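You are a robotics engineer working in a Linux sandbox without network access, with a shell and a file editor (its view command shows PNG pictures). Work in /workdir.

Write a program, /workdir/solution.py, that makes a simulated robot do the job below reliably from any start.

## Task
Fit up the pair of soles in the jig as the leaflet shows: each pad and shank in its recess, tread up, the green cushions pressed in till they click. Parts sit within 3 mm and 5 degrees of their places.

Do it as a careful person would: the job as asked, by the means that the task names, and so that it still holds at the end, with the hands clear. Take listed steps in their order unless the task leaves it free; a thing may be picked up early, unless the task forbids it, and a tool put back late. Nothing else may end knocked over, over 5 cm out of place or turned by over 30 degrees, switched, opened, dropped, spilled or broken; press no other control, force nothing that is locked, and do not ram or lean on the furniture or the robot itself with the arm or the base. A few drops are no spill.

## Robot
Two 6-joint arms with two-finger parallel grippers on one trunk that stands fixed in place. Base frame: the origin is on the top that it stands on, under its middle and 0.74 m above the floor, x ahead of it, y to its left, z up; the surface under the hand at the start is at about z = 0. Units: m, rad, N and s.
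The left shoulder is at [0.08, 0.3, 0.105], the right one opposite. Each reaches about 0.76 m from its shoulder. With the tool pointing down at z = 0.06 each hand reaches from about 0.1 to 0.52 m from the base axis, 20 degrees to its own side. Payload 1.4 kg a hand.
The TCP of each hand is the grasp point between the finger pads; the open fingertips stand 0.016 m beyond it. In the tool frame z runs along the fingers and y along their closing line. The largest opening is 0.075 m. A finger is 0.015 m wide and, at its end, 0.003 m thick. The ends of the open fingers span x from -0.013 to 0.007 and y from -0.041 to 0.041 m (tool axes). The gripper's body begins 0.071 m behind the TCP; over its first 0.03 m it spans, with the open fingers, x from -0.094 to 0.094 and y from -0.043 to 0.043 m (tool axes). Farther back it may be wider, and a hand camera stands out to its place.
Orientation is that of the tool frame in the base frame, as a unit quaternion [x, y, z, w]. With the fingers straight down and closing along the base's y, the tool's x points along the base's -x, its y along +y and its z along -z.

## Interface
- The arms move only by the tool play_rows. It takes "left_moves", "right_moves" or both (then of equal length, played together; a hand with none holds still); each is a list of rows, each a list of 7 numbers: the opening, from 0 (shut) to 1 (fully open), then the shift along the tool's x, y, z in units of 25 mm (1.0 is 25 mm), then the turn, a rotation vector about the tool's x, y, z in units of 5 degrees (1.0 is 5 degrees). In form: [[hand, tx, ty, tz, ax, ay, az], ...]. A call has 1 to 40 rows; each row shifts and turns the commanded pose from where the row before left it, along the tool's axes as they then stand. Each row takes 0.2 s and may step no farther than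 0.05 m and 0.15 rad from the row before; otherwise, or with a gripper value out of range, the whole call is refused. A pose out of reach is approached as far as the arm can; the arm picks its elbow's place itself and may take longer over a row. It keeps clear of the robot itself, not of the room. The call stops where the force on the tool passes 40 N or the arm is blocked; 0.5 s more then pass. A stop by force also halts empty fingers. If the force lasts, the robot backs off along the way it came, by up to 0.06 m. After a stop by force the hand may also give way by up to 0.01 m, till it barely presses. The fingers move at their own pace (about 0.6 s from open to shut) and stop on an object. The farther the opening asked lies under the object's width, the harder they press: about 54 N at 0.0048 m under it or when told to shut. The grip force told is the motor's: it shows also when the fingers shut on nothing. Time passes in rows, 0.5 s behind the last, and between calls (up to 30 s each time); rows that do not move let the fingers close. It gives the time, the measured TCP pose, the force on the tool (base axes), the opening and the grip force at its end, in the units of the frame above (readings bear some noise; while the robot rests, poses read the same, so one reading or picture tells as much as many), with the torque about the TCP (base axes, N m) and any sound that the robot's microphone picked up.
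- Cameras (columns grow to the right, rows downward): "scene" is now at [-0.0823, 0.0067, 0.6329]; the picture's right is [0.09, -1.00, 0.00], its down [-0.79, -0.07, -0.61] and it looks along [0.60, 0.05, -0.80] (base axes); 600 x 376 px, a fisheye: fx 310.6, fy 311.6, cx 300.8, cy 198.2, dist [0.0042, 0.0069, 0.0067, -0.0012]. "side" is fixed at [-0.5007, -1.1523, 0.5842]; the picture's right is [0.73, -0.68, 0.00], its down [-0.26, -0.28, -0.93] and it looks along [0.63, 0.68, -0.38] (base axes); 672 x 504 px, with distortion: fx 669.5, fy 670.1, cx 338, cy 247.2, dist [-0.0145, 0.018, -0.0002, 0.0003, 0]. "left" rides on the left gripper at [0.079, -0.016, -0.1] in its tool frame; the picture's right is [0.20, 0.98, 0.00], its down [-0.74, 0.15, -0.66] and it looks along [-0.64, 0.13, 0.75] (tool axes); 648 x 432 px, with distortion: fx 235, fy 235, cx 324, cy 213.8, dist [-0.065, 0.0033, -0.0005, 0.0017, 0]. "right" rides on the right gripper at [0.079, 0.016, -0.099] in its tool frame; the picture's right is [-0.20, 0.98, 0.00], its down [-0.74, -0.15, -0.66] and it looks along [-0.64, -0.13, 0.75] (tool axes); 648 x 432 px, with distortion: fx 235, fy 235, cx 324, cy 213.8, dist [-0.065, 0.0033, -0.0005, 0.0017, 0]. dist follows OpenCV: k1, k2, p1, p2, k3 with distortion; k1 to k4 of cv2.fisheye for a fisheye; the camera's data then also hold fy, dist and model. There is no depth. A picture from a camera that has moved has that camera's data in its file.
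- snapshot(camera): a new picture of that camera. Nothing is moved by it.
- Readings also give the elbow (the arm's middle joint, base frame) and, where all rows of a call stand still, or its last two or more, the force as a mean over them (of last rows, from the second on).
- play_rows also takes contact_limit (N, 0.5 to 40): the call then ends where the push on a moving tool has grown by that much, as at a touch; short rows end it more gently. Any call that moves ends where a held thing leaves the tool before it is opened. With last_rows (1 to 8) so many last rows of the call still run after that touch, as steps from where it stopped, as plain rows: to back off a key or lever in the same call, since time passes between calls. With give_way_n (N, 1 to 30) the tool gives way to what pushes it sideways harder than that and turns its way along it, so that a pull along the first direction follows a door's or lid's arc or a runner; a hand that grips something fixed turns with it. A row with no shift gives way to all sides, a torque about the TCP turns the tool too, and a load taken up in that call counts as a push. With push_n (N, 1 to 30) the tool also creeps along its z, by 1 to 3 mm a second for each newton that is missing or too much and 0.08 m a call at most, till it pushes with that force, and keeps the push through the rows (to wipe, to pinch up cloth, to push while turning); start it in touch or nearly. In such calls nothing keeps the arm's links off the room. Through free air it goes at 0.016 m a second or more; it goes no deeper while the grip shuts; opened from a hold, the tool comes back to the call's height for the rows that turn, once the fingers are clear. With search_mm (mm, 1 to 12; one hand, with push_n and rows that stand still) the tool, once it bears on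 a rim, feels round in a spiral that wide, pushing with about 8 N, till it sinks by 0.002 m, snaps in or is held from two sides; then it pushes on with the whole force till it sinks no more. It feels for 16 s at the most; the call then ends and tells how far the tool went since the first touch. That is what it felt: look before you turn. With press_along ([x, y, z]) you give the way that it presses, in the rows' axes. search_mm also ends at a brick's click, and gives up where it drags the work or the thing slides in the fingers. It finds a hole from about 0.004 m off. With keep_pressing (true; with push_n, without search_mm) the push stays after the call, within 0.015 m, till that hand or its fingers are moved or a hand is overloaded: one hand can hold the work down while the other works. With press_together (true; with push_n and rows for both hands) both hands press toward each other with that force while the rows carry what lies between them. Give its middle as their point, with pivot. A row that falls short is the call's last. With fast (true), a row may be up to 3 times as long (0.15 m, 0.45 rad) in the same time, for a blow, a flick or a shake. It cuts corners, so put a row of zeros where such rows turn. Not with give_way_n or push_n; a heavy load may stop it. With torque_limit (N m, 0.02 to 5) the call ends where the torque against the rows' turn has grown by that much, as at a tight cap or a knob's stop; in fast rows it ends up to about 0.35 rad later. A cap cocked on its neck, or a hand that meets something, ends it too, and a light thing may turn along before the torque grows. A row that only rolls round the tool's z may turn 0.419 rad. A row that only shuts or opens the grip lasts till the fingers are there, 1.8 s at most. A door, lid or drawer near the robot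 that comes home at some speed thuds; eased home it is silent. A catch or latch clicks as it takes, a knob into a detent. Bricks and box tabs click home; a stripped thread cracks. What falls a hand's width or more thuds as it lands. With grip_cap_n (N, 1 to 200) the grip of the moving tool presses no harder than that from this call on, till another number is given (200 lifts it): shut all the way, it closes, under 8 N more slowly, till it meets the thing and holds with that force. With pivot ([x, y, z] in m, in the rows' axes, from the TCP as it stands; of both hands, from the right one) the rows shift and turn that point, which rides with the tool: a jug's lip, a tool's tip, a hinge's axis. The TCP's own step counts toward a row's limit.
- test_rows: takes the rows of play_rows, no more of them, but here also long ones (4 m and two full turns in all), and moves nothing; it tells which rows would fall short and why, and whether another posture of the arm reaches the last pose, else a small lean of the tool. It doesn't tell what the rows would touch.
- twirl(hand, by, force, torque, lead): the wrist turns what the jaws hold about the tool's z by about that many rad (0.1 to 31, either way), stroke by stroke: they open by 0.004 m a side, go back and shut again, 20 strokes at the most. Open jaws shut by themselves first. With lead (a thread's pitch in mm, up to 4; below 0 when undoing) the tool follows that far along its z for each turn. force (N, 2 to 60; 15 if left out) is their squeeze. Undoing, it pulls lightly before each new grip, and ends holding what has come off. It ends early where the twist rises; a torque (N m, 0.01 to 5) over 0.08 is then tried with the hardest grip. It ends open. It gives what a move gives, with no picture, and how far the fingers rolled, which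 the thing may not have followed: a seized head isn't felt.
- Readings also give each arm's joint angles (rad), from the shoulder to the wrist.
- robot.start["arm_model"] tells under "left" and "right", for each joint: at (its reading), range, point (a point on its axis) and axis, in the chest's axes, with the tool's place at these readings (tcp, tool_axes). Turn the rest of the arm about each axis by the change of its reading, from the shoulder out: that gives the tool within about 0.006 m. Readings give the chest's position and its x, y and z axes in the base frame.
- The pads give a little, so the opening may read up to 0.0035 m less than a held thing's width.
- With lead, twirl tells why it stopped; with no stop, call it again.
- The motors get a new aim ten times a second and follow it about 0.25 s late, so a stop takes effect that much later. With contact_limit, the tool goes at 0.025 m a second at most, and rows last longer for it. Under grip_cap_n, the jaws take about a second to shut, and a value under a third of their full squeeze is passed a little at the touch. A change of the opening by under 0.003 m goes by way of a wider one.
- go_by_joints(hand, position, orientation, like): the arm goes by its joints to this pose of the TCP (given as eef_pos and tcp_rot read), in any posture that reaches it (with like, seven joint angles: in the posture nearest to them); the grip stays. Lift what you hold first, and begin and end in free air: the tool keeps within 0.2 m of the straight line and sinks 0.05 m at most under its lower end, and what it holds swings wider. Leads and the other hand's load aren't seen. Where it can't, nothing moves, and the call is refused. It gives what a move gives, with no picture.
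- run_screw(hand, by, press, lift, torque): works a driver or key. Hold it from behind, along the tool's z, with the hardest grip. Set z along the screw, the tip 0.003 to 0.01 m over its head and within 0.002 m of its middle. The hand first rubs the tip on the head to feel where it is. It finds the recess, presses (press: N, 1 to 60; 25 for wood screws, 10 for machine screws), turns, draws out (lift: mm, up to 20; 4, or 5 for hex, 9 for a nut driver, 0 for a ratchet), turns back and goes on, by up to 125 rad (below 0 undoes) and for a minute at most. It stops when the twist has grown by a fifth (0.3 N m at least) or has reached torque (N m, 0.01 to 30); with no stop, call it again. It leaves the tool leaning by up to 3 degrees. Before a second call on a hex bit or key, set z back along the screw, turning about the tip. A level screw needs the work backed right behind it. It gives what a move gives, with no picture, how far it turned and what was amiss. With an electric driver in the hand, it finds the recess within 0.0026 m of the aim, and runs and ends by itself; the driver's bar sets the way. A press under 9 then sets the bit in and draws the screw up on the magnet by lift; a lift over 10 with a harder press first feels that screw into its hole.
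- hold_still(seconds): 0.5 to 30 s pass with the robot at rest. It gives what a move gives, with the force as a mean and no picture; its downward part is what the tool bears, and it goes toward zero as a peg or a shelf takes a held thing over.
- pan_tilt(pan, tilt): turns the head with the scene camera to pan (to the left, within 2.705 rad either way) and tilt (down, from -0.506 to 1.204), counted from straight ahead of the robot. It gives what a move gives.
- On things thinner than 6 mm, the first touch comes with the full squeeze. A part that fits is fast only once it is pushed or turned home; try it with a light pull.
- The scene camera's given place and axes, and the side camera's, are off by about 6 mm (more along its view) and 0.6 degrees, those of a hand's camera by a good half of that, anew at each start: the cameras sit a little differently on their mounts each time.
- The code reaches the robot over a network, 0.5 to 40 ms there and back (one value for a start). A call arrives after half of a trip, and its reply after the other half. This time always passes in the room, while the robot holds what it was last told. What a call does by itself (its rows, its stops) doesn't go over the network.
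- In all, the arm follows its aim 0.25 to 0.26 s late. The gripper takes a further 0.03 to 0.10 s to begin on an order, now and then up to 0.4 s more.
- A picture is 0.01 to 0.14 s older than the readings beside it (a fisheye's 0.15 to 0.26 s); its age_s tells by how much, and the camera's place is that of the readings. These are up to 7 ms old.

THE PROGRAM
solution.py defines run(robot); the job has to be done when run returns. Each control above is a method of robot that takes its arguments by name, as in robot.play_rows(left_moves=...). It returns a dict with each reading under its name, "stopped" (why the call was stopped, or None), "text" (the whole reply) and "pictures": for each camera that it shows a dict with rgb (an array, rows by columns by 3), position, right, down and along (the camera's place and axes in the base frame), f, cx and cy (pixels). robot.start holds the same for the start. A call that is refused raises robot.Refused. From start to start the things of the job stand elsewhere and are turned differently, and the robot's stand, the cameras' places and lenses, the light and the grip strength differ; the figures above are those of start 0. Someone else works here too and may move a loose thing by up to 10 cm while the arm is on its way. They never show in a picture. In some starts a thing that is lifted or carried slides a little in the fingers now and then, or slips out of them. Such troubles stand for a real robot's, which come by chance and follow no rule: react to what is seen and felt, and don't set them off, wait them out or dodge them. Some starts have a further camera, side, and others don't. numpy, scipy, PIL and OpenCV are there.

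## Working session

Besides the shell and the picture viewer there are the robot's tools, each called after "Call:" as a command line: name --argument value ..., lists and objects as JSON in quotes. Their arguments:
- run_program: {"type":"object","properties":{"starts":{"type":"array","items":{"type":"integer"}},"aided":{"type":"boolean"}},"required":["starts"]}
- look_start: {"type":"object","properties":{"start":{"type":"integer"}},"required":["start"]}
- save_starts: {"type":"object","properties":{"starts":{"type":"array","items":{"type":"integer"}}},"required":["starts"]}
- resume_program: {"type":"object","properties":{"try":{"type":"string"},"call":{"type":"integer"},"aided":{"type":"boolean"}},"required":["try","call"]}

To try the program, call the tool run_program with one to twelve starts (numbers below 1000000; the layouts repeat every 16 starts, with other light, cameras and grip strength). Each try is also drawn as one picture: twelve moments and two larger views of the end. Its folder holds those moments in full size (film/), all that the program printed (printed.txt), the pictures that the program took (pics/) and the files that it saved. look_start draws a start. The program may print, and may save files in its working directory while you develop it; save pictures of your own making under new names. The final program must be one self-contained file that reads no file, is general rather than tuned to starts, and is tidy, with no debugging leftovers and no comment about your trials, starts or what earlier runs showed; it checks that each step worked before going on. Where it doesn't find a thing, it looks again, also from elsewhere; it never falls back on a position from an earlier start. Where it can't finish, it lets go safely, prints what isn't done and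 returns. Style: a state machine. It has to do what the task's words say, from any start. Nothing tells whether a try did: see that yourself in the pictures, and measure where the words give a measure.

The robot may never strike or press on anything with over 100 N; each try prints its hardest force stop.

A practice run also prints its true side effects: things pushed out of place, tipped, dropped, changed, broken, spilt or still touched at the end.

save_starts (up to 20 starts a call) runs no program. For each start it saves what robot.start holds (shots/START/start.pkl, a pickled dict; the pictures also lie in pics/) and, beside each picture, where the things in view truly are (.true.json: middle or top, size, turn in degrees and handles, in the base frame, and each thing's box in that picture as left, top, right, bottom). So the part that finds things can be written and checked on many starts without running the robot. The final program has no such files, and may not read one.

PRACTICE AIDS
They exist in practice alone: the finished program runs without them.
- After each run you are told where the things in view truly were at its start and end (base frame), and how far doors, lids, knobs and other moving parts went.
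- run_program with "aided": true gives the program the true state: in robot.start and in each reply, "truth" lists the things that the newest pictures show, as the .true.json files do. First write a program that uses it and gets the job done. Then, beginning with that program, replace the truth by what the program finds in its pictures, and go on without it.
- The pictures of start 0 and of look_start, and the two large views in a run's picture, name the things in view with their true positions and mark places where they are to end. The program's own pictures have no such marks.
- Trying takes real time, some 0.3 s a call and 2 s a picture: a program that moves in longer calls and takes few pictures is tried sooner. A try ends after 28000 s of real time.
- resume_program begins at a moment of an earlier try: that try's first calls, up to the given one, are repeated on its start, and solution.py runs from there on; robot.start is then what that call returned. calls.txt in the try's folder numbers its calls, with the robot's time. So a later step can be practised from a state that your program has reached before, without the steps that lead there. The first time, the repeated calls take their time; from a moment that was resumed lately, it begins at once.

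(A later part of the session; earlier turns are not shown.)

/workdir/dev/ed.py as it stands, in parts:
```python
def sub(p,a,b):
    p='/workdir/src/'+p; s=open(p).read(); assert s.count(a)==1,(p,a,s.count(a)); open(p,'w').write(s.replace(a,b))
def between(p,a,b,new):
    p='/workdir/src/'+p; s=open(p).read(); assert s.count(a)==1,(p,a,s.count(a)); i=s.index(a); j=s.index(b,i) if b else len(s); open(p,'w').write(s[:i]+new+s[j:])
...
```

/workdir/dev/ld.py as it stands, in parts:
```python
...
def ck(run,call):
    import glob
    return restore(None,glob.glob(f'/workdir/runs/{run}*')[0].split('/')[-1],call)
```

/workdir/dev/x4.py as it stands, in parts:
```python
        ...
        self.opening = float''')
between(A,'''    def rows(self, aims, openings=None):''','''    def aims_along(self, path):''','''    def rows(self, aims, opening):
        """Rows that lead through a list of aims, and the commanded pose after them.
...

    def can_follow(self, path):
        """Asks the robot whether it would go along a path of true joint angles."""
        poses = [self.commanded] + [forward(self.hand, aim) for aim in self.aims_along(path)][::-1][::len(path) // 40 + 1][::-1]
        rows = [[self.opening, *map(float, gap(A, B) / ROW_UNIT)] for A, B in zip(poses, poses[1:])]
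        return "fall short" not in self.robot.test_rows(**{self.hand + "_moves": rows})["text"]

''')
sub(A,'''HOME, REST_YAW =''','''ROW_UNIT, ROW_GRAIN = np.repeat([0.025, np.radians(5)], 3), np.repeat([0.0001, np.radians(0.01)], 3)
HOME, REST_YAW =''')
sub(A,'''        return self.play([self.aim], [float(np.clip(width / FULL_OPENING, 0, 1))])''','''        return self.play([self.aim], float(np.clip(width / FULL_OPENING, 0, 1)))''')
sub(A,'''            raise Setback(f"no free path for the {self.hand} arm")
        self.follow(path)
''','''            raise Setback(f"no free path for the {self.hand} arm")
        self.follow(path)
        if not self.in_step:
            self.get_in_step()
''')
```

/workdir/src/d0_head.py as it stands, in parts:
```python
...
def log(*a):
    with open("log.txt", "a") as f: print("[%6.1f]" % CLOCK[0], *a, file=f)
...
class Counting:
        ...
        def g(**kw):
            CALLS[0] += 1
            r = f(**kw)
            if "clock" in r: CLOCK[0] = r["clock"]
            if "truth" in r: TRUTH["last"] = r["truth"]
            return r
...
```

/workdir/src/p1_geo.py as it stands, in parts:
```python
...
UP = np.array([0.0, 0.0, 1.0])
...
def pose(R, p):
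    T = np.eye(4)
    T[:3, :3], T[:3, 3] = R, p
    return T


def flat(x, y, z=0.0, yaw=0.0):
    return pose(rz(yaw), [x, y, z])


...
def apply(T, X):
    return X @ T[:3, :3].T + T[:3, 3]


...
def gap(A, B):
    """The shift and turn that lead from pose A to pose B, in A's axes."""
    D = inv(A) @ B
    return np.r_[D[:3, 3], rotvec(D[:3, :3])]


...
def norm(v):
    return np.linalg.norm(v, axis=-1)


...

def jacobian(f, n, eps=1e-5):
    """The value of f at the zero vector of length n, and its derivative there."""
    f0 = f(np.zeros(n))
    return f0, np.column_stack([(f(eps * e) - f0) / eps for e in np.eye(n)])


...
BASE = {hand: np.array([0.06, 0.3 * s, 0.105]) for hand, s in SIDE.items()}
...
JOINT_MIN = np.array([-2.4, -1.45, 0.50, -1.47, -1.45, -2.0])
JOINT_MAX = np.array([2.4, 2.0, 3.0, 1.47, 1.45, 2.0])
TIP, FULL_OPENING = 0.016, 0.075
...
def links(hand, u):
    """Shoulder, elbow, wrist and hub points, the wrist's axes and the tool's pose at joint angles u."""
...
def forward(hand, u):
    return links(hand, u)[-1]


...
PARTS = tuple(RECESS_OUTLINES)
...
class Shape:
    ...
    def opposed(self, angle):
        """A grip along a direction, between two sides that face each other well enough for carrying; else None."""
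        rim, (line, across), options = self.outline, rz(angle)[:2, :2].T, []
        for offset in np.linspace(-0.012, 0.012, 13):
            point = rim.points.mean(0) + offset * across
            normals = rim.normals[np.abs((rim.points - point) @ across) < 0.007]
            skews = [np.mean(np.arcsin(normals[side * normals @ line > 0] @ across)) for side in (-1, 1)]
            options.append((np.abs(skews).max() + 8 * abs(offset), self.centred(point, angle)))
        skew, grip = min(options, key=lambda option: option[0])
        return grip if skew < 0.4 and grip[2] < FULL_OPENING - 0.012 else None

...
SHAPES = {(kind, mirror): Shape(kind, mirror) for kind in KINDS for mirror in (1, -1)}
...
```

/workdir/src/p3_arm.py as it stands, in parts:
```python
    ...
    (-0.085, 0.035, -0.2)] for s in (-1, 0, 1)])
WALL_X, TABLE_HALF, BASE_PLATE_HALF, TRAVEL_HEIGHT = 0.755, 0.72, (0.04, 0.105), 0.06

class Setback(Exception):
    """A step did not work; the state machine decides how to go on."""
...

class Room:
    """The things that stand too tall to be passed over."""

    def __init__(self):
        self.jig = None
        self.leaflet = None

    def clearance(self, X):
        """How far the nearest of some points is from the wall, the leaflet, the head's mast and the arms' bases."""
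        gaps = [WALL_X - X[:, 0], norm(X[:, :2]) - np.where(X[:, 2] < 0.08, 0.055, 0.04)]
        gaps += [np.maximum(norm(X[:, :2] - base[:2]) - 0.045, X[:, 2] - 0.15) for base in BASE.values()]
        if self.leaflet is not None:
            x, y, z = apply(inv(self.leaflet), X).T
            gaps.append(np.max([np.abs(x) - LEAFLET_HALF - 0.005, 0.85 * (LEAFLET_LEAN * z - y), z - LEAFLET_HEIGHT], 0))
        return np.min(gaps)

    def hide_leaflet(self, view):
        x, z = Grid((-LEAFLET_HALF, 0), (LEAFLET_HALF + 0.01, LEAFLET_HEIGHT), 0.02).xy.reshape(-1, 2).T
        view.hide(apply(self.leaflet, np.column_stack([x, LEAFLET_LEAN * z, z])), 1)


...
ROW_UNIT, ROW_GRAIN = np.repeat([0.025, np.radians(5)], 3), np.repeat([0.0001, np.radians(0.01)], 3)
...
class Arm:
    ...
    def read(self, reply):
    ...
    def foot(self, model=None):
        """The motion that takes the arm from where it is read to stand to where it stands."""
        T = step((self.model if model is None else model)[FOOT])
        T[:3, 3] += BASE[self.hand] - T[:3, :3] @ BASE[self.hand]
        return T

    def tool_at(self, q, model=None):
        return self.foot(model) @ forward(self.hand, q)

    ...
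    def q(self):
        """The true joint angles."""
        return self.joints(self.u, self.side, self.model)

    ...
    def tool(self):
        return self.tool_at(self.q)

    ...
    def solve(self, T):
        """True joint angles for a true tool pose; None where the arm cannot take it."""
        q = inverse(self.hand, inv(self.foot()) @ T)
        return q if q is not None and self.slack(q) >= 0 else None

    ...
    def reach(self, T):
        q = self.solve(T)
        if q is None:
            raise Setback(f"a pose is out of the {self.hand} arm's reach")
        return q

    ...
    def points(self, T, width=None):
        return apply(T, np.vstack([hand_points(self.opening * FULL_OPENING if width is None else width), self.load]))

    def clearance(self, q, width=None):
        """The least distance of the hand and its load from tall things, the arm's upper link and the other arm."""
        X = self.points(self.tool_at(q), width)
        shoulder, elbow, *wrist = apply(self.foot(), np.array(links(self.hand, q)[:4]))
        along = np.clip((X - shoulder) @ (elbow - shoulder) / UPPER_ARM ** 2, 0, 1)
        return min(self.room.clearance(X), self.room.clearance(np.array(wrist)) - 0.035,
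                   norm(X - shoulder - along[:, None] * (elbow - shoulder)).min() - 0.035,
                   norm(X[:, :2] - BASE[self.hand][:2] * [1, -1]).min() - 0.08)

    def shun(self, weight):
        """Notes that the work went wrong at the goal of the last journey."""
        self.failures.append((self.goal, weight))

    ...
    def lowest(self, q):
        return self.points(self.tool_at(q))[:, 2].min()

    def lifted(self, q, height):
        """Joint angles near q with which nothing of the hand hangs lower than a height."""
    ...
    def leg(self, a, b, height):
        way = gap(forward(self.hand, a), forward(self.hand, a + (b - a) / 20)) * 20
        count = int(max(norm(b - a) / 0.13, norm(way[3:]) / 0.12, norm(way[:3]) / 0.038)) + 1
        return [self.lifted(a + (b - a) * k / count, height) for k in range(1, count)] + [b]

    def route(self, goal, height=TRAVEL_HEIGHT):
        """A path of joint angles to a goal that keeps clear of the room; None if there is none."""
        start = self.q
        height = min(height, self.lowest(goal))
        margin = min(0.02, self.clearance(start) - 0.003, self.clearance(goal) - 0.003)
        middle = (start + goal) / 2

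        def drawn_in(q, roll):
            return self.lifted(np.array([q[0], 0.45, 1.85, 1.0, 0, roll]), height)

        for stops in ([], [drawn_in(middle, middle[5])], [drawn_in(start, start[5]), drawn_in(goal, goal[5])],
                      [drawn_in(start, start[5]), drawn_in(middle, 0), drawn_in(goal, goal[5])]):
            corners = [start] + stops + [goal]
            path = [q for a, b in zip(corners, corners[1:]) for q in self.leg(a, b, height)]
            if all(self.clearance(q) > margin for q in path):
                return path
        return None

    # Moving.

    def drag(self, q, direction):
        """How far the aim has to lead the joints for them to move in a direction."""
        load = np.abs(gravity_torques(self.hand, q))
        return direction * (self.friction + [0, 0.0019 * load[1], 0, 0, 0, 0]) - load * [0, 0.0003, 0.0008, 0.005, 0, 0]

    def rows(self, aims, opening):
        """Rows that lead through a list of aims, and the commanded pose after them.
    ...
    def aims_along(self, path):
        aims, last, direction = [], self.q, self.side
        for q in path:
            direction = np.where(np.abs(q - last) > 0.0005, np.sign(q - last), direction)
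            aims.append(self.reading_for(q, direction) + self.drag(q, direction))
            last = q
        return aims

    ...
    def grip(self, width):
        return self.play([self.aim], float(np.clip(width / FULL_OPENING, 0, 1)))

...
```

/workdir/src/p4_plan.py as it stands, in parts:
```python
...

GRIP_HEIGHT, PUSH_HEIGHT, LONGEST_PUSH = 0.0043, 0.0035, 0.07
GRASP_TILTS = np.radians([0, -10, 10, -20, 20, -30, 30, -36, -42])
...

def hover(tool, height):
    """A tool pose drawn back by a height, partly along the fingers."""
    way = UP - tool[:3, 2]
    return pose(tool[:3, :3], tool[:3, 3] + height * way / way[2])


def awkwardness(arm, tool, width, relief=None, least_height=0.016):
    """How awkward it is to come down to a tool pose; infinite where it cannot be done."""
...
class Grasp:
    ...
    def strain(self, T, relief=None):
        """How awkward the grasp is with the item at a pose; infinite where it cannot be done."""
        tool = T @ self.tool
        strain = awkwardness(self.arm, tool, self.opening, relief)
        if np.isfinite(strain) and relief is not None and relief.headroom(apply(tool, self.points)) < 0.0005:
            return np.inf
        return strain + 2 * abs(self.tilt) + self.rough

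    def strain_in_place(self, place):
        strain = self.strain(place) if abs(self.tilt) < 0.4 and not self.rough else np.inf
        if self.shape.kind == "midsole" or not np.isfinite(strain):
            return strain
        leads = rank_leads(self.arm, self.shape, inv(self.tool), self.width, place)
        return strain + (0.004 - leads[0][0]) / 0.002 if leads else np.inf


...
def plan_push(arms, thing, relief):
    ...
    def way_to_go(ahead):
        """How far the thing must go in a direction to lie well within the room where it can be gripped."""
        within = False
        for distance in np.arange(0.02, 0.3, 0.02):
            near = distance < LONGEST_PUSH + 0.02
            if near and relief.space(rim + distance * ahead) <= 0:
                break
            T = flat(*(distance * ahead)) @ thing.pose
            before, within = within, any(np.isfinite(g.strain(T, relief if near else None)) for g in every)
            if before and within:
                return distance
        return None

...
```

```bash
cd /workdir; sed -n 660,720p runs/024_start41/log.txt | cut -c1-210; echo ...; sed -n 1165,1250p runs/024_start41/log.txt | cut -c1-210
```

```text
[ 979.3] TRIAL left heel pad 270 [ -0.2   0.7   1.8 -15.9 -12.2   0.9] ([0.263, -0.327, 0.037], -90.0, 2, [0.031, 0.044])
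[ 981.9] CK 594 check left heel pad
[ 981.9]    pic 123 check
[ 981.9]    place 0.97 0.62 [-1.7 -0.6 -0.3  0.1  0.1  4.2]
[ 981.9]    sits left heel pad 1.2 1.0 ([0.263, -0.327, 0.036], -90.0, 0, [0.03, 0.041])
[ 981.9] CK 595 choose left heel pad
[ 981.9] CK 595 find heel pad
[ 993.2]    pic 124 find
[ 993.2]    match left heel pad 0.96 1.0 [ 0.0978  0.1439 -0.    ] 96.2 [   1.7    1.    -0.     0.    -0.  1679.1]
[ 993.2] CK 599 plan left heel pad
[ 993.2] plan right heel pad ('left', np.float64(0.0), False, array([ 0.18, -0.04]))
[ 993.2] CK 599 pick right heel pad
[ 993.2] SETBACK pick no free path for the left arm
[ 993.2] CK 599 recover right heel pad
[ 996.1] CK 600 choose right heel pad
[ 996.1] CK 600 find right heel pad
[ 997.5]    pic 125 find
[ 997.5]    match right heel pad 0.96 1.0 [ 0.0983  0.1436 -0.    ] 96.0 [-0.4 -0.5 -0.   0.   0.  -4.1]
[ 997.5] CK 602 plan right heel pad
[ 997.5] plan right heel pad ('left', np.float64(0.0), False, array([ 0.18, -0.04]))
[ 997.5] CK 602 pick right heel pad
[ 997.5] SETBACK pick no free path for the left arm
[ 997.5] CK 602 recover right heel pad
[1007.1] CK 605 choose right heel pad
[1007.1] CK 605 find toe pad
[1011.2]    pic 126 find
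[1011.2]    match left toe pad 0.78 1.0 [ 0.5478 -0.7332  0.    ] 21.8 [  4.3   2.7   0.    0.   -0.  379.6]
[1011.2] CK 607 plan left toe pad
[1011.2] plan left toe pad None
[1011.2] CK 607 fetch left toe pad
[1011.2] push right [-0.038   0.0658  0.    ] [-0.785   1.1653  0.6932  0.6032 -0.1014  1.6694] ([0.548, -0.737, 0.006], 22.0, 0, [0.0, 0.011])
[1017.6]    pic 127 fetch
[1017.6]    match left toe pad 0.83 1.0 [ 0.5454 -0.7369  0.    ] 22.1 [-3.6 -2.5  0.  -0.  -0.   5.6]
[1019.5]    down [3.6 3.8 2. ] ([0.548, -0.737, 0.006], 22.0, 0, [0.0, 0.011])
[1023.5]    pushed [7.2 5.  4.8] ([0.543, -0.73, 0.006], 24.0, 0, [0.0, 0.011])
[1025.3] CK 613 find left toe pad
[1028.5]    pic 128 find
[1028.5]    match left toe pad 0.0 1.0 [ 0.5074 -0.6711  0.    ] 22.1 [-0. -0. -0.  0. -0.  0.]
[1028.5]    match left toe pad 0.84 1.0 [ 0.5406 -0.7291 -0.    ] 24.2 [  8.9 -66.2  -0.    0.    0.   37.7]
[1028.5] CK 616 plan left toe pad
[1028.5] plan left toe pad None
[1028.5] CK 616 fetch left toe pad
[1028.5] push right [-0.0197  0.0734  0.    ] [-0.7994  1.0668  0.8836  0.5104 -0.0941  1.6603] ([0.543, -0.73, 0.006], 24.0, 0, [0.0, 0.011])
[1035.0]    pic 129 fetch
[1035.0]    match left toe pad 0.82 1.0 [ 0.5405 -0.7296  0.    ] 24.0 [-0.3 -0.4  0.  -0.  -0.  -3.7]
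[1036.8]    down [3.2 2.3 1.2] ([0.543, -0.73, 0.006], 24.0, 0, [0.0, 0.011])
[1040.4]    pushed [5.7 5.8 4. ] ([0.542, -0.724, 0.006], 26.0, 0, [0.0, 0.011])
[1042.1] CK 622 find left toe pad
[1045.4]    pic 130 find
[1045.4]    match left toe pad 0.0 1.0 [ 0.5208 -0.6562  0.    ] 24.0 [-0. -0. -0.  0.  0.  0.]
[1045.4]    match left toe pad 0.85 1.0 [ 0.5395 -0.7235  0.    ] 25.8 [-10.2 -69.1  -0.    0.   -0.   31.8]
[1045.4] CK 625 plan left toe pad
[1045.4] plan left toe pad None
[1045.4] CK 625 fetch left toe pad
[1045.4] push right [-0.076  0.     0.   ] [-0.6319  1.162   0.7037  0.5972  0.0612 -1.6603] ([0.542, -0.724, 0.006], 26.0, 0, [0.0, 0.011])
[1056.7]    pic 131 fetch
[1056.7]    match left toe pad 0.86 1.0 [ 0.5402 -0.7238  0.    ] 25.9 [ 0.4 -0.6  0.   0.   0.   0.5]
[1058.5]    down [2.6 0.6 3.5] ([0.542, -0.724, 0.006], 26.0, 0, [0.0, 0.011])
[1062.2]    pushed [5.  2.3 6.6] ([0.537, -0.724, 0.006], 26.0, 0, [0.0, 0.011])
[1063.9] CK 631 find left toe pad
[1067.0]    pic 132 find
...
[1735.7] CK 973 check left toe pad
[1735.7]    pic 207 check
[1735.7]    place 0.93 0.67 [-2.3 -0.   0.3 -0.3 -0.3 13.4]
[1735.7]    sits left toe pad 1.3 1.0 ([0.472, -0.322, 0.036], -91.0, 0, [0.03, 0.041])
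[1735.7] CK 974 choose left toe pad
[1735.7] CK 974 find right heel pad
[1747.7]    pic 208 find
[1747.7]    match right heel pad 0.94 1.0 [ 0.0979  0.1434 -0.    ] 96.0 [-0.2  0.4 -0.  -0.   0.  -0.1]
[1747.7] CK 978 plan right heel pad
[1747.7] plan right heel pad ('left', np.float64(0.0), False, array([ 0.18, -0.04]))
[1747.7] CK 978 pick right heel pad
[1753.9]    pic 209 pick
[1753.9]    match right heel pad 0.92 1.0 [ 0.0983  0.1424 -0.    ] 96.0 [-1.  -0.3 -0.  -0.   0.   1.2]
[1755.3]    settle [ 1.   2.7 -5.4  5.2 22.2  9. ]
[1756.0]    settle [ 1.3  2.  -4.4  0.9 19.5 11.9]
[1756.8]    settle [ 1.5  1.8 -3.8 -1.7 14.4 11. ]
[1757.5]    settle [ 1.6  1.6 -2.8 -4.2 10.4 13.8]
[1758.2]    settle [ 1.3  2.3 -2.9  0.5  6.7 10.7]
[1759.3]    width 0.0 of 62.2 [-3.1 -2.9 -1.5 14.  -1.8 -8.8]
[1760.5] SETBACK pick the fingers missed the heel pad
[1760.5] CK 988 recover right heel pad
[1768.7] CK 991 choose right heel pad
[1768.7] CK 991 find right heel pad
[1774.7]    pic 210 find
[1774.7]    match right heel pad 0.0 1.0 [ 0.0983  0.1424 -0.    ] 96.0 [ 0.  0. -0. -0.  0.  0.]
[1774.7]    match left shank 0.39 1.0 [ 0.1374  0.1013 -0.    ] -93.3 [ -45.   -34.6    0.    -0.    -0.  2978.1]
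[1774.7]    match left heel pad 0.73 0.51 [ 0.064   0.2204 -0.    ] -179.8 [  81.2   25.9    0.     0.     0.  1468.9]
[1774.7]    new heel pad [0.1407 0.1015]
[1774.7] CK 993 plan right heel pad
[1774.7] plan right heel pad None
[1774.7] CK 993 fetch right heel pad
[1774.7] SETBACK fetch neither arm can get at the right heel pad
[1774.7] CK 993 recover right heel pad
[1783.6] CK 996 choose right heel pad
[1783.6] CK 996 find heel pad
[1789.5]    pic 211 find
[1789.5]    match left shank 0.31 1.0 [ 0.1493  0.1015 -0.    ] -98.6 [    8.7     0.     -0.     -0.     -0.  -1720.2]
[1794.0]    pic 212 find
[1794.0]    match left shank 0.44 1.0 [0.1369 0.101  0.    ] -97.7 [   -3.7    -0.5     0.     -0.      0.  -1705.2]
[1796.7]    pic 213 find
[1796.7]    match left shank 0.35 1.0 [ 0.1126  0.1107 -0.    ] 81.2 [ -28.     9.2   -0.     0.    -0.  1417.1]
[1796.7]    match left heel pad 0.16 0.67 [ 0.0038 -0.0347 -0.    ] 72.5 [-136.9 -136.2   -0.     0.     0.  1265.3]
[1796.7] CK 1002 choose heel pad
[1796.7] CK 1002 find right heel pad
[1799.3]    pic 214 find
[1799.3]    match right heel pad 0.44 1.0 [ 0.0641  0.2207 -0.    ] -179.7 [-0.1 -0.3 -0.   0.   0.   2.2]
[1805.6]    pic 215 find
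[1805.6]    match right heel pad 0.43 1.0 [ 0.0618  0.2188 -0.    ] -179.4 [ 2.2  1.6 -0.  -0.  -0.   6.3]
[1811.0]    pic 216 find
[1811.0]    match right heel pad 0.43 1.0 [ 0.0638  0.2223 -0.    ] 179.9 [ 0.1 -1.9 -0.  -0.   0.  -4.4]
[1811.0] CK 1008 choose right heel pad
[1811.0] CK 1008 find heel pad
[1815.0]    pic 217 find
[1815.0]    match left shank 0.41 1.0 [ 0.1315  0.0967 -0.    ] -82.8 [  -10.4    -4.2    -0.      0.     -0.  -1445.7]
[1815.0]    match left heel pad 0.21 0.8 [ 0.046  -0.0061 -0.    ] 115.3 [ -95.9 -107.    -0.    -0.     0.  2012.7]
[1815.0]    match left shank 0.33 1.0 [ 0.0018  0.0366 -0.    ] -101.3 [ -140.1   -64.3    -0.     -0.     -0.  -1767.7]
[1818.0]    pic 218 find
[1818.0]    match left shank 0.36 1.0 [ 0.1154  0.1116 -0.    ] 81.9 [ -26.5   10.7   -0.    -0.     0.  1429.2]
[1818.0]    match left heel pad 0.28 0.85 [-0.0221 -0.035  -0.    ] -79.3 [ -164.   -136.     -0.      0.      0.  -1383.8]
[1822.8]    pic 219 find
[1822.8]    match left shank 0.4 1.0 [ 0.1517  0.0935 -0.    ] -84.2 [    9.8    -7.4    -0.     -0.      0.  -1469.7]
[1822.8] CK 1014 choose heel pad
[1822.8] CK 1014 survey None
[1840.5]    pic 220 survey
[1843.4]    pic 221 survey
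[1846.5]    pic 222 survey
[1846.5] CK 1028 choose None
[1846.5] CK 1028 find heel pad
[1854.8]    pic 223 find
[1854.8]    match left shank 0.39 1.0 [ 0.1457  0.1182 -0.    ] 103.0 [   2.     7.4   -0.    -0.     0.  1798. ]
[1857.2]    pic 224 find
[1857.2]    match left shank 0.42 1.0 [ 0.136   0.1209 -0.    ] 105.9 [  -7.8   10.2   -0.    -0.    -0.  1848.6]
[1857.2] CK 1032 choose left shank
[1857.2] CK 1032 find shank
[1860.7]    pic 225 find
[1860.7] SETBACK find no free path for the left arm
[1860.7] CK 1034 recover shank
[1867.4] CK 1036 choose shank
[1867.4] CK 1036 find shank
[1873.0]    pic 226 find
[1873.0] SETBACK find no free path for the left arm
[1873.0] CK 1038 recover shank
[1879.2] CK 1040 choose shank
[1879.2] CK 1040 find shank
[1884.8]    pic 227 find
[1891.0]    pic 228 find
```

```bash
cd /workdir/dev; cat sh.py; python sh.py 024_start41 208 209 210 211; python - <<'E'
from ld import *
for k in PARTS:
    s=SHAPES[k,1]; print(k,[(g[0].round(4),round(np.degrees(g[1])),round(g[2]*1e3,1)) for g in s.grips],'\n   rough',[((g[0]*1e3).round(1),round(np.degrees(g[1])),round(g[2]*1e3,1)) for g in s.rough_grips])
E
```

```text
from ld import *
import glob
run=glob.glob(f'/workdir/runs/{sys.argv[1]}*')[0].split('/')[-1]
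K=kept(run); idx=[int(a) for a in sys.argv[2:]]
montage([kview(K[k]).lens['rgb'] for k in idx],2 if len(idx)<=4 else 3,'/workdir/v/a.png',1.2 if len(idx)<=4 else 0.9,labels=idx)
shank [(array([0.0001, 0.001 ]), 0, np.float64(25.3))] 
   rough [(array([0. , 8.8]), 0, np.float64(27.4)), (array([0.2, 9.1]), 15, np.float64(27.6)), (array([ 1.8, -0.3]), 75, np.float64(49.2)), (array([ 0., -0.]), 90, np.float64(48.0)), (array([-0.1,  9.1]), 165, np.float64(27.7))]
cushion [(array([-0.,  0.]), -30, np.float64(30.0)), (array([0., 0.]), 0, np.float64(30.0)), (array([-0., -0.]), 30, np.float64(30.0))] 
   rough [(array([0., 0.]), 0, np.float64(30.0)), (array([-0., -0.]), 15, np.float64(30.0)), (array([-0., -0.]), 30, np.float64(30.0)), (array([0., 0.]), 45, np.float64(30.0)), (array([0., 0.]), 60, np.float64(30.0)), (array([-0., -0.]), 75, np.float64(30.0)), (array([ 0., -0.]), 90, np.float64(30.0)), (array([-0.,  0.]), 105, np.float64(30.0)), (array([ 0., -0.]), 120, np.float64(30.0)), (array([ 0., -0.]), 135, np.float64(30.0)), (array([-0.,  0.]), 150, np.float64(30.0)), (array([-0.,  0.]), 165, np.float64(30.0))]
toe pad [(array([-0.0017,  0.0034]), 76, np.float64(34.1))] 
   rough [(array([1.8, 0.6]), 60, np.float64(33.8)), (array([-6.1,  4.4]), 75, np.float64(34.3)), (array([-1.3,  3.2]), 90, np.float64(36.6))]
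inner pad [(array([ 0.0004, -0.0001]), 76, np.float64(44.8)), (array([0.0002, 0.0016]), 0, np.float64(34.3))] 
   rough [(array([0. , 8.4]), 0, np.float64(34.6)), (array([0.4, 6.5]), 15, np.float64(36.8)), (array([1.1, 2.9]), 30, np.float64(40.9)), (array([0.8, 0.4]), 60, np.float64(46.6)), (array([ 2.5, -0.6]), 75, np.float64(44.8)), (array([ 0.7, -0.1]), 90, np.float64(47.5)), (array([0.8, 0.3]), 120, np.float64(59.4)), (array([-0. ,  4.7]), 165, np.float64(37.8))]
outer pad [(array([0.    , 0.0003]), 0, np.float64(33.6)), (array([-0.0005, -0.0004]), 76, np.float64(44.7))] 
   rough [(array([0. , 0.1]), 0, np.float64(33.6)), (array([-0.2,  0.3]), 15, np.float64(35.9)), (array([-1. , -0.2]), 60, np.float64(47.3)), (array([-1. , -0.2]), 75, np.float64(44.9)), (array([-0.9, -0.2]), 90, np.float64(47.6)), (array([-0.8, -0.2]), 105, np.float64(54.0)), (array([-1. ,  0.4]), 120, np.float64(56.3)), (array([-0.4,  0. ]), 165, np.float64(35.8))]
heel pad [(array([-0., -0.]), 90, np.float64(36.4))] 
   rough [(array([0. , 9.2]), 0, np.float64(62.9)), (array([2.1, 3.8]), 15, np.float64(62.2)), (array([-0.7,  0.7]), 75, np.float64(38.4)), (array([-0., -0.]), 90, np.float64(36.4)), (array([0.7, 0.5]), 105, np.float64(38.2)), (array([-2.1,  3.7]), 165, np.float64(62.2))]
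```

View /workdir/v/a.png

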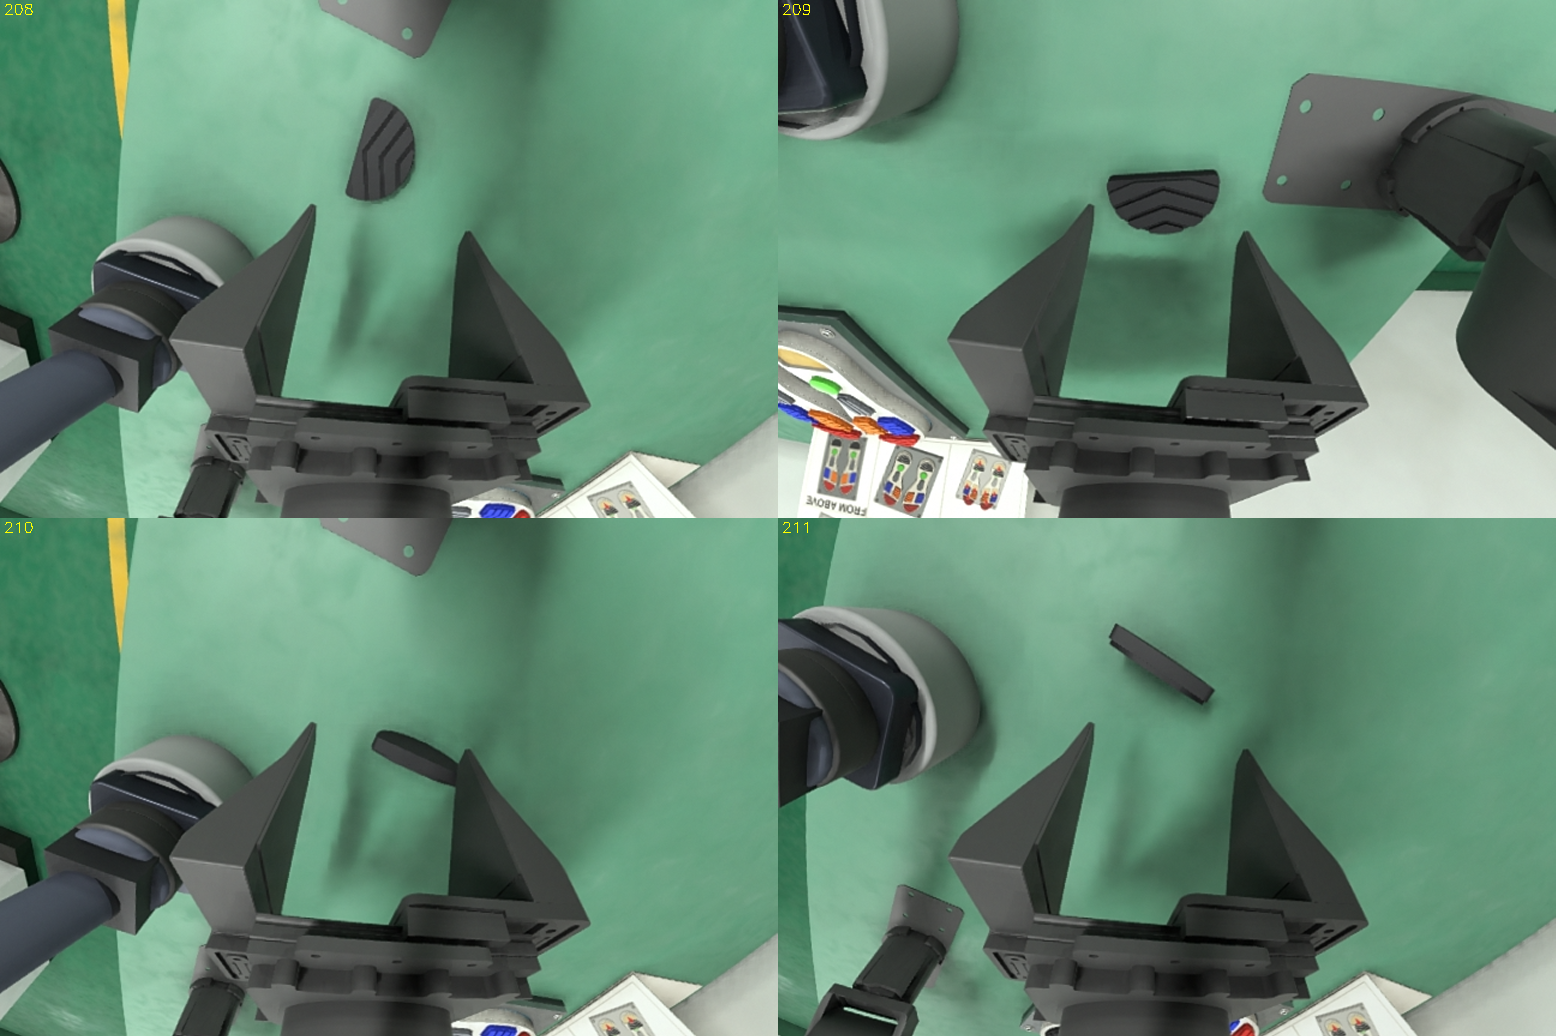

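```bash
cd /workdir/runs; for d in 023_* 024_*; do echo $d $(stat -c %y $d/ck/0.pkl | cut -c12-19) $(stat -c %y $d/log.txt | cut -c12-19) $(tail -1 $d/log.txt | cut -c1-10) $(wc -l < $d/calls.txt) $(ls $d/pics | wc -l); done; nproc; free -g | head -2
```

```text
023_start20 00:18:39 00:34:53 [ 868.6] E 305 240
023_start22 00:18:37 00:37:23 [ 989.1] E 368 306
023_start24 00:18:40 00:52:04 [1863.4] E 818 348
023_start28 00:18:41 00:48:06 [1539.6] E 858 424
024_start36 01:09:33 01:36:37 [1088.0] E 613 294
024_start37 01:09:07 01:34:14 [ 972.7] E 530 276
024_start39 01:09:07 01:33:54 [ 979.6] E 538 280
024_start40 01:09:07 01:23:26 [ 586.7] E 316 168
024_start41 01:09:34 02:04:44 [2511.1] E 1241 584
024_start42 01:09:04 01:43:42 [1408.5] E 705 376
2
               total        used        free      shared  buff/cache   available
Mem:               3           0           3           0           0           3
```

```bash
cd /workdir/dev; cat t_body3.py; cat t_body5.py; python - <<'E'
import pickle,collections,re
D=pickle.load(open('../runs/027_start0/body.pkl','rb'))
c=collections.Counter(re.sub(r'[\d.]+','#',d[3]) for d in D)
for k,v in c.most_common(6): print(v,k[:600]); print()
E
```

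```text
from ld import *
import re,collections
out=pickle.load(open('/workdir/runs/027_start0/body.pkl','rb'))
B=[];F=[]
for z,path,op,t in out:
    m=re.search(r"\(row (\d+): the arm would meet the (robot's body|other arm); short by ([0-9.]+) m",t)
    if not m: F.append((z,path[-1],op)); continue
    k=int(m[1])-1
    if k<1: continue
    a,b=path[k-1],path[k]; L=norm(forward('right',a)[:3,3]-forward('right',b)[:3,3])
    f=np.clip(1-float(m[3])/L,0,1); B.append((z,a+(b-a)*f,op,m[2][0]))
if __name__=='__main__':
  C=[BASE['right'][:2],BASE['left'][:2],np.zeros(2)]
  for zone in range(3):
    rows=[]
    for z,q,op,w in B:
        if z!=zone: continue
        s,e,wr,h,ax,T=links('right',q); P=np.vstack([hand_points(op*.075)]); X=np.vstack([apply(T,P),wr,h]); P=np.vstack([P,[9,9,9],[8,8,8]])
        d=norm(X[:,:2]-C[zone]); i=np.argmin(d); rows.append((d[i],w,X[i]-[*C[zone],0],P[i],q))
    rows.sort(key=lambda r:-r[0]); print('zone',zone,len(rows),np.percentile([r[0] for r in rows],[0,10,25,50,75,90,100]).round(3))
    for r in rows[:14]+rows[len(rows)//2:len(rows)//2+3]+rows[-6:]: print('  %.3f'%r[0],r[1],r[2].round(3),r[3].round(3),r[4].round(2))
from t_body3 import *
def boxd(X,c,half):
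    d=np.abs(X-c)-half; return norm(np.maximum(d,0))+np.minimum(d.max(1),0)
def segd(X,a,b):
    t=np.clip((X-a)@(b-a)/((b-a)@(b-a)),0,1); return norm(X-a-t[:,None]*(b-a))
qo=np.array([1.35,0,1.65,1.3,0,0]); so,eo,*_=links('left',qo)
S=[]
for z,path,op,t in out:
    m=re.search(r"\(row (\d+):",t); k=int(m[1])-1 if m else 99
    if m:
        if k>0: S.append((z,path[k-1],op,1))
        S.append((z,path[k],op,0))
    else: S.append((z,path[-1],op,1))
names=[]
def feats(q,op):
    s,e,wr,h,ax,T=links('right',q)
    G={'tip':apply(T,np.vstack([finger_corners(op*.075,sd)[:3].reshape(-1,3) for sd in (-1,1)])),
       'root':apply(T,np.vstack([finger_corners(op*.075,sd)[3:].reshape(-1,3) for sd in (-1,1)])),
       'ax1':apply(T,np.array([[-0.044,0,z] for z in (-0.085,-0.11)])),'ax2':apply(T,np.array([[-0.044,0,z] for z in (-0.14,-0.17,-0.2)])),
       'rail':apply(T,np.array([[-0.03,y,-0.075] for y in (-0.045,0,0.045)])),'cam':apply(T,np.array([[x,0,-0.11] for x in (0.04,0.07)])),'back':apply(T,np.array([[-0.08,0,-0.09]])),
       'wr':np.linspace(wr,h,3),'fore':np.linspace(e,wr,8)[2:]}
    O={'plate':lambda X:min(boxd(X,b*[1,1,0],np.array([0.036,0.1,0.02])).min() for b in BASE.values()),
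       'col':lambda X:min(segd(X,b*[1,1,0],b).min() for b in BASE.values()),'mast':lambda X:norm(X[:,:2]).min(),'foot':lambda X:norm(X).min(),
       'up':lambda X:segd(X,s,e).min(),'oup':lambda X:segd(X,so,eo).min()}
    names[:]=[g+'-'+o for g in G for o in O]
    return [f(X) for X in G.values() for f in O.values()]
X=np.array([feats(q,op) for z,q,op,y in S]); y=np.array([s[3] for s in S]).astype(bool)
# greedy cover: thresholds that reject many failing and few free samples
left=np.ones(len(y),bool); print(y.sum(),(~y).sum())
for it in range(14):
    best=(0,)
    for k in range(X.shape[1]):
        for th in np.arange(0.01,0.16,0.003):
            rej=left&(X[:,k]<th); g=(rej&~y).sum()-2*(rej&y).sum()
            if g>best[0]: best=(g,k,th,(rej&~y).sum(),(rej&y).sum())
    if best[0]<2: break
    left&=X[:,best[1]]>=best[2]; print(names[best[1]],'%.3f'%best[2],best[3:],'left bad',(left&~y).sum(),'good',(left&y).sum())
print([ (z,(left&~y&(np.array([s[0] for s in S])==z)).sum()) for z in range(3)])
341 every row is in reach

88 right hand would fall short: row #, #, # (row #: the arm would meet the robot's body; short by # m and # rad; no clear posture reaches the last pose from here)

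79 right hand would fall short: row #, # (row #: the arm would meet the robot's body; short by # m and # rad; no clear posture reaches the last pose from here)

39 right hand would fall short: row # (row #: the arm would meet the robot's body; short by # m and # rad; no clear posture reaches the last pose from here)

36 right hand would fall short: row #, #, #, # (row #: the arm would meet the robot's body; short by # m and # rad; no clear posture reaches the last pose from here)

32 right hand would fall short: row # (row #: the arm would meet the robot's body; short by # m and # rad; no clear posture reaches the last pose from here; it does with the tool turned by [#, #, #] rad about the base axes)
```

```bash
cd /workdir/dev; python t_body5.py; cat > t_route.py <<'E'
from ld import *
job,state=ck('024_start41',599)
print(state); 
arm=job.arms['left']; arm.failures=[]
g=job.grasp; tool=hover(job.thing.pose@g.tool,0.035); arm.opening=g.opening/FULL_OPENING
goal=arm.lifted(arm.reach(tool),TRAVEL_HEIGHT); start=arm.q
print(start,goal,arm.clearance(start),arm.clearance(goal),arm.clearance(arm.reach(tool)))
height=min(TRAVEL_HEIGHT,arm.lowest(goal)); middle=(start+goal)/2
def drawn_in(q, roll): return arm.lifted(np.array([q[0], 0.45, 1.85, 1.0, 0, roll]), height)
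for stops in ([], [drawn_in(middle, middle[5])], [drawn_in(start, start[5]), drawn_in(goal, goal[5])],[drawn_in(start, start[5]), drawn_in(middle, 0), drawn_in(goal, goal[5])]):
    corners = [start] + stops + [goal]
    path = [q for a, b in zip(corners, corners[1:]) for q in arm.leg(a, b, height)]
    print(np.round([arm.clearance(q)*1e3 for q in path]))
E
python t_route.py
```

```text
900 559
ax1-col 0.124 (np.int64(113), np.int64(25)) left bad 446 good 875
ax1-up 0.115 (np.int64(42), np.int64(5)) left bad 404 good 870
ax1-foot 0.139 (np.int64(26), np.int64(1)) left bad 378 good 869
root-up 0.052 (np.int64(15), np.int64(1)) left bad 363 good 868
rail-mast 0.055 (np.int64(24), np.int64(6)) left bad 339 good 862
ax1-plate 0.091 (np.int64(15), np.int64(4)) left bad 324 good 858
cam-mast 0.028 (np.int64(14), np.int64(4)) left bad 310 good 854
tip-foot 0.058 (np.int64(6), np.int64(1)) left bad 304 good 853
cam-up 0.046 (np.int64(4), np.int64(0)) left bad 300 good 853
cam-oup 0.082 (np.int64(4), np.int64(0)) left bad 296 good 853
tip-plate 0.010 (np.int64(19), np.int64(8)) left bad 277 good 845
cam-plate 0.058 (np.int64(3), np.int64(0)) left bad 274 good 845
back-up 0.115 (np.int64(3), np.int64(0)) left bad 271 good 845
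wr-mast 0.028 (np.int64(3), np.int64(0)) left bad 268 good 845
[(0, np.int64(106)), (1, np.int64(71)), (2, np.int64(91))]
recover
[-1.3422  0.1258  1.9601  1.3217 -0.0312  0.0181] [-1.6887 -0.4168  2.3311  1.225  -0.014   1.3446] 0.03359833118839071 0.05021826656429914 0.04641679455864085
[35. 27. 19. 14. 13. 17. 25. 27. 31. 26. 24. 27. 32. 40. 50.]
[ 27.  22.  16.  11.   6.   2.  -2.  -6. -13. -33. -27. -18. -11. -11.  -3.  13.  31.  50.]
[ 29.  35.  32.  32.  28.  19.  10.   3.  -2.  -6.  -8. -11. -18. -23. -22. -20. -26. -40. -45. -43. -35. -22.  -3.  15.  33.  50.]
[ 29.  35.  32.   9. -10.  -7. -15. -23. -29. -32. -30. -25. -20. -17. -17. -20. -23. -26. -40. -45. -43. -35. -22.  -3.  15.  33.  50.]
```

```bash
cd /workdir; cp -r src src_bak5; cd dev; cat > /tmp/ed1.py <<'E'
from ed import *
sub(G,'''def jacobian(f, n, eps=1e-5):''','''def distance_to_line(X, a, b):
    """How near the nearest of some points is to the straight line from a to b."""
    along = np.clip((X - a) @ (b - a) / norm(b - a) ** 2, 0, 1)
    return norm(X - a - along[:, None] * (b - a)).min()


def jacobian(f, n, eps=1e-5):''')
sub(G,"return grip if skew < 0.4 and grip[2] < FULL_OPENING - 0.012 else None","return grip if skew < 0.4 and grip[2] < 0.05 else None")
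sub(A,'''WALL_X, TABLE_HALF''','''# Points on the gripper's axis that the robot keeps well away from its own body.
CORE = np.array([[-0.044, 0, -0.085], [-0.044, 0, -0.11]])
WALL_X, TABLE_HALF''')
between(A,'''        X = self.points(self.tool_at(q), width)
        shoulder, elbow, *wrist''','''    def shun(self''','''        T = self.tool_at(q)
        X, core = self.points(T, width), apply(T, CORE)
        shoulder, elbow, *wrist = apply(self.foot(), np.array(links(self.hand, q)[:4]))
        return min(self.room.clearance(X), self.room.clearance(np.array(wrist)) - 0.035,
                   distance_to_line(X, shoulder, elbow) - 0.035, norm(X[:, :2] - BASE[self.hand][:2] * [1, -1]).min() - 0.08,
                   distance_to_line(core, shoulder, elbow) - 0.103, norm(core).min() - 0.127,
                   *(distance_to_line(core, base * [1, 1, 0], base) - 0.112 for base in BASE.values()))

''')
between(A,'''    def route(self, goal''','''    # Moving.''','''    def detours(self, start, goal):
        """Lists of postures to pass on the way to a goal, the plainest first."""
        def drawn_in(q, roll):
            return np.array([q[0], 0.45, 1.85, 1.0, 0, roll])

        middle, random = (start + goal) / 2, np.random.default_rng(len(self.failures))
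        yield from ([], [drawn_in(middle, middle[5])], [drawn_in(start, start[5]), drawn_in(goal, goal[5])],
                    [drawn_in(start, start[5]), drawn_in(middle, 0), drawn_in(goal, goal[5])])
        for spread in np.linspace(0.1, 0.8, 60):
            yield [np.clip(random.normal(middle, spread), JOINT_MIN + 0.1, JOINT_MAX - 0.1)]

    def route(self, goal, height=TRAVEL_HEIGHT):
        """A path of joint angles to a goal that keeps clear of the room and the robot; None if there is none."""
        start = self.q
        height = min(height, self.lowest(goal))
        if self.clearance(goal) < 0:
            return None
        for margin in np.minimum([0.02, 0.01], min(self.clearance(start), self.clearance(goal)) - 0.003):
            for stops in self.detours(start, goal):
                corners = [start] + [self.lifted(q, height) for q in stops] + [goal]
                path = [q for a, b in zip(corners, corners[1:]) for q in self.leg(a, b, height)]
                if all(self.clearance(q) > margin for q in path) and self.can_follow(path):
                    return path
        return None

''')
between(A,'''    def can_follow(self''','''    def aims_along''','''    def can_follow(self, path):
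        """Asks the robot whether it would go along a path of true joint angles."""
        aims = self.aims_along(path)
        picked = np.unique(np.linspace(0, len(aims) - 1, 40).round().astype(int))
        poses = [self.commanded] + [forward(self.hand, aims[k]) for k in picked]
        rows = [[self.opening, *map(float, gap(A, B) / ROW_UNIT)] for A, B in zip(poses, poses[1:])]
        try:
            text = self.robot.test_rows(**{self.hand + "_moves": rows})["text"]
        except self.robot.Refused:
            return False
        if "fall short" in text: log("   rehearsal:", text)  #DEV
        return "fall short" not in text

    def rehearse(self, tools):
        """Makes sure that the arm can come down to some tool poses, shift a little about each, and rise again."""
        def way_up(tool):
            above = self.reach(hover(tool, 0.03))
            return [self.reach(tool), above, self.lifted(above, TRAVEL_HEIGHT)]

        around = [self.solve(flat(x, y) @ tool) for tool in tools
                  for x, y in ((0.005, 0), (0, 0.005), (-0.005, 0), (0, -0.005))]
        if not self.can_follow(way_up(tools[0])[::-1] + [q for q in around if q is not None] + way_up(tools[-1])):
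            self.shun(4)
            raise Setback(f"the {self.hand} arm would come too near to the robot")

''')
print(open(P).read().count('def hover'))
sub(P,'''def hover(tool, height):
    """A tool pose drawn back by a height, partly along the fingers."""
    way = UP - tool[:3, 2]
    return pose(tool[:3, :3], tool[:3, 3] + height * way / way[2])


''','')
sub(A,'''class Room:''','''def hover(tool, height):
    """A tool pose drawn back by a height, partly along the fingers."""
    way = UP - tool[:3, 2]
    return pose(tool[:3, :3], tool[:3, 3] + height * way / way[2])


class Room:''')
sub(P,'''        strain = self.strain(place) if abs(self.tilt) < 0.4 and not self.rough else np.inf
''','''        strain = self.strain(place) + (abs(self.tilt) > 0.4) if abs(self.tilt) < 0.55 and not self.rough else np.inf
''')
sub(P,"any(np.isfinite(g.strain(T, relief if near else None)) for g in every)","any(g.strain(T, relief if near else None) < EASY for g in every)")
sub(P,"GRIP_HEIGHT, PUSH_HEIGHT, LONGEST_PUSH = 0.0043, 0.0035, 0.07","GRIP_HEIGHT, PUSH_HEIGHT, LONGEST_PUSH, EASY = 0.0043, 0.0035, 0.07, 1.8")
E
cat ed.py; PYTHONPATH=. python /tmp/ed1.py
```

```text
def sub(p,a,b):
    p='/workdir/src/'+p; s=open(p).read(); assert s.count(a)==1,(p,a,s.count(a)); open(p,'w').write(s.replace(a,b))
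def between(p,a,b,new):
    p='/workdir/src/'+p; s=open(p).read(); assert s.count(a)==1,(p,a,s.count(a)); i=s.index(a); j=s.index(b,i) if b else len(s); open(p,'w').write(s[:i]+new+s[j:])
G,S,A,P,J='p1_geo.py','p2_see.py','p3_arm.py','p4_plan.py','p5_job.py'Traceback (most recent call last):
  File "/tmp/ed1.py", line 75, in <module>
    print(open(P).read().count('def hover'))
          ~~~~^^^
FileNotFoundError: [Errno 2] No such file or directory: 'p4_plan.py'
```

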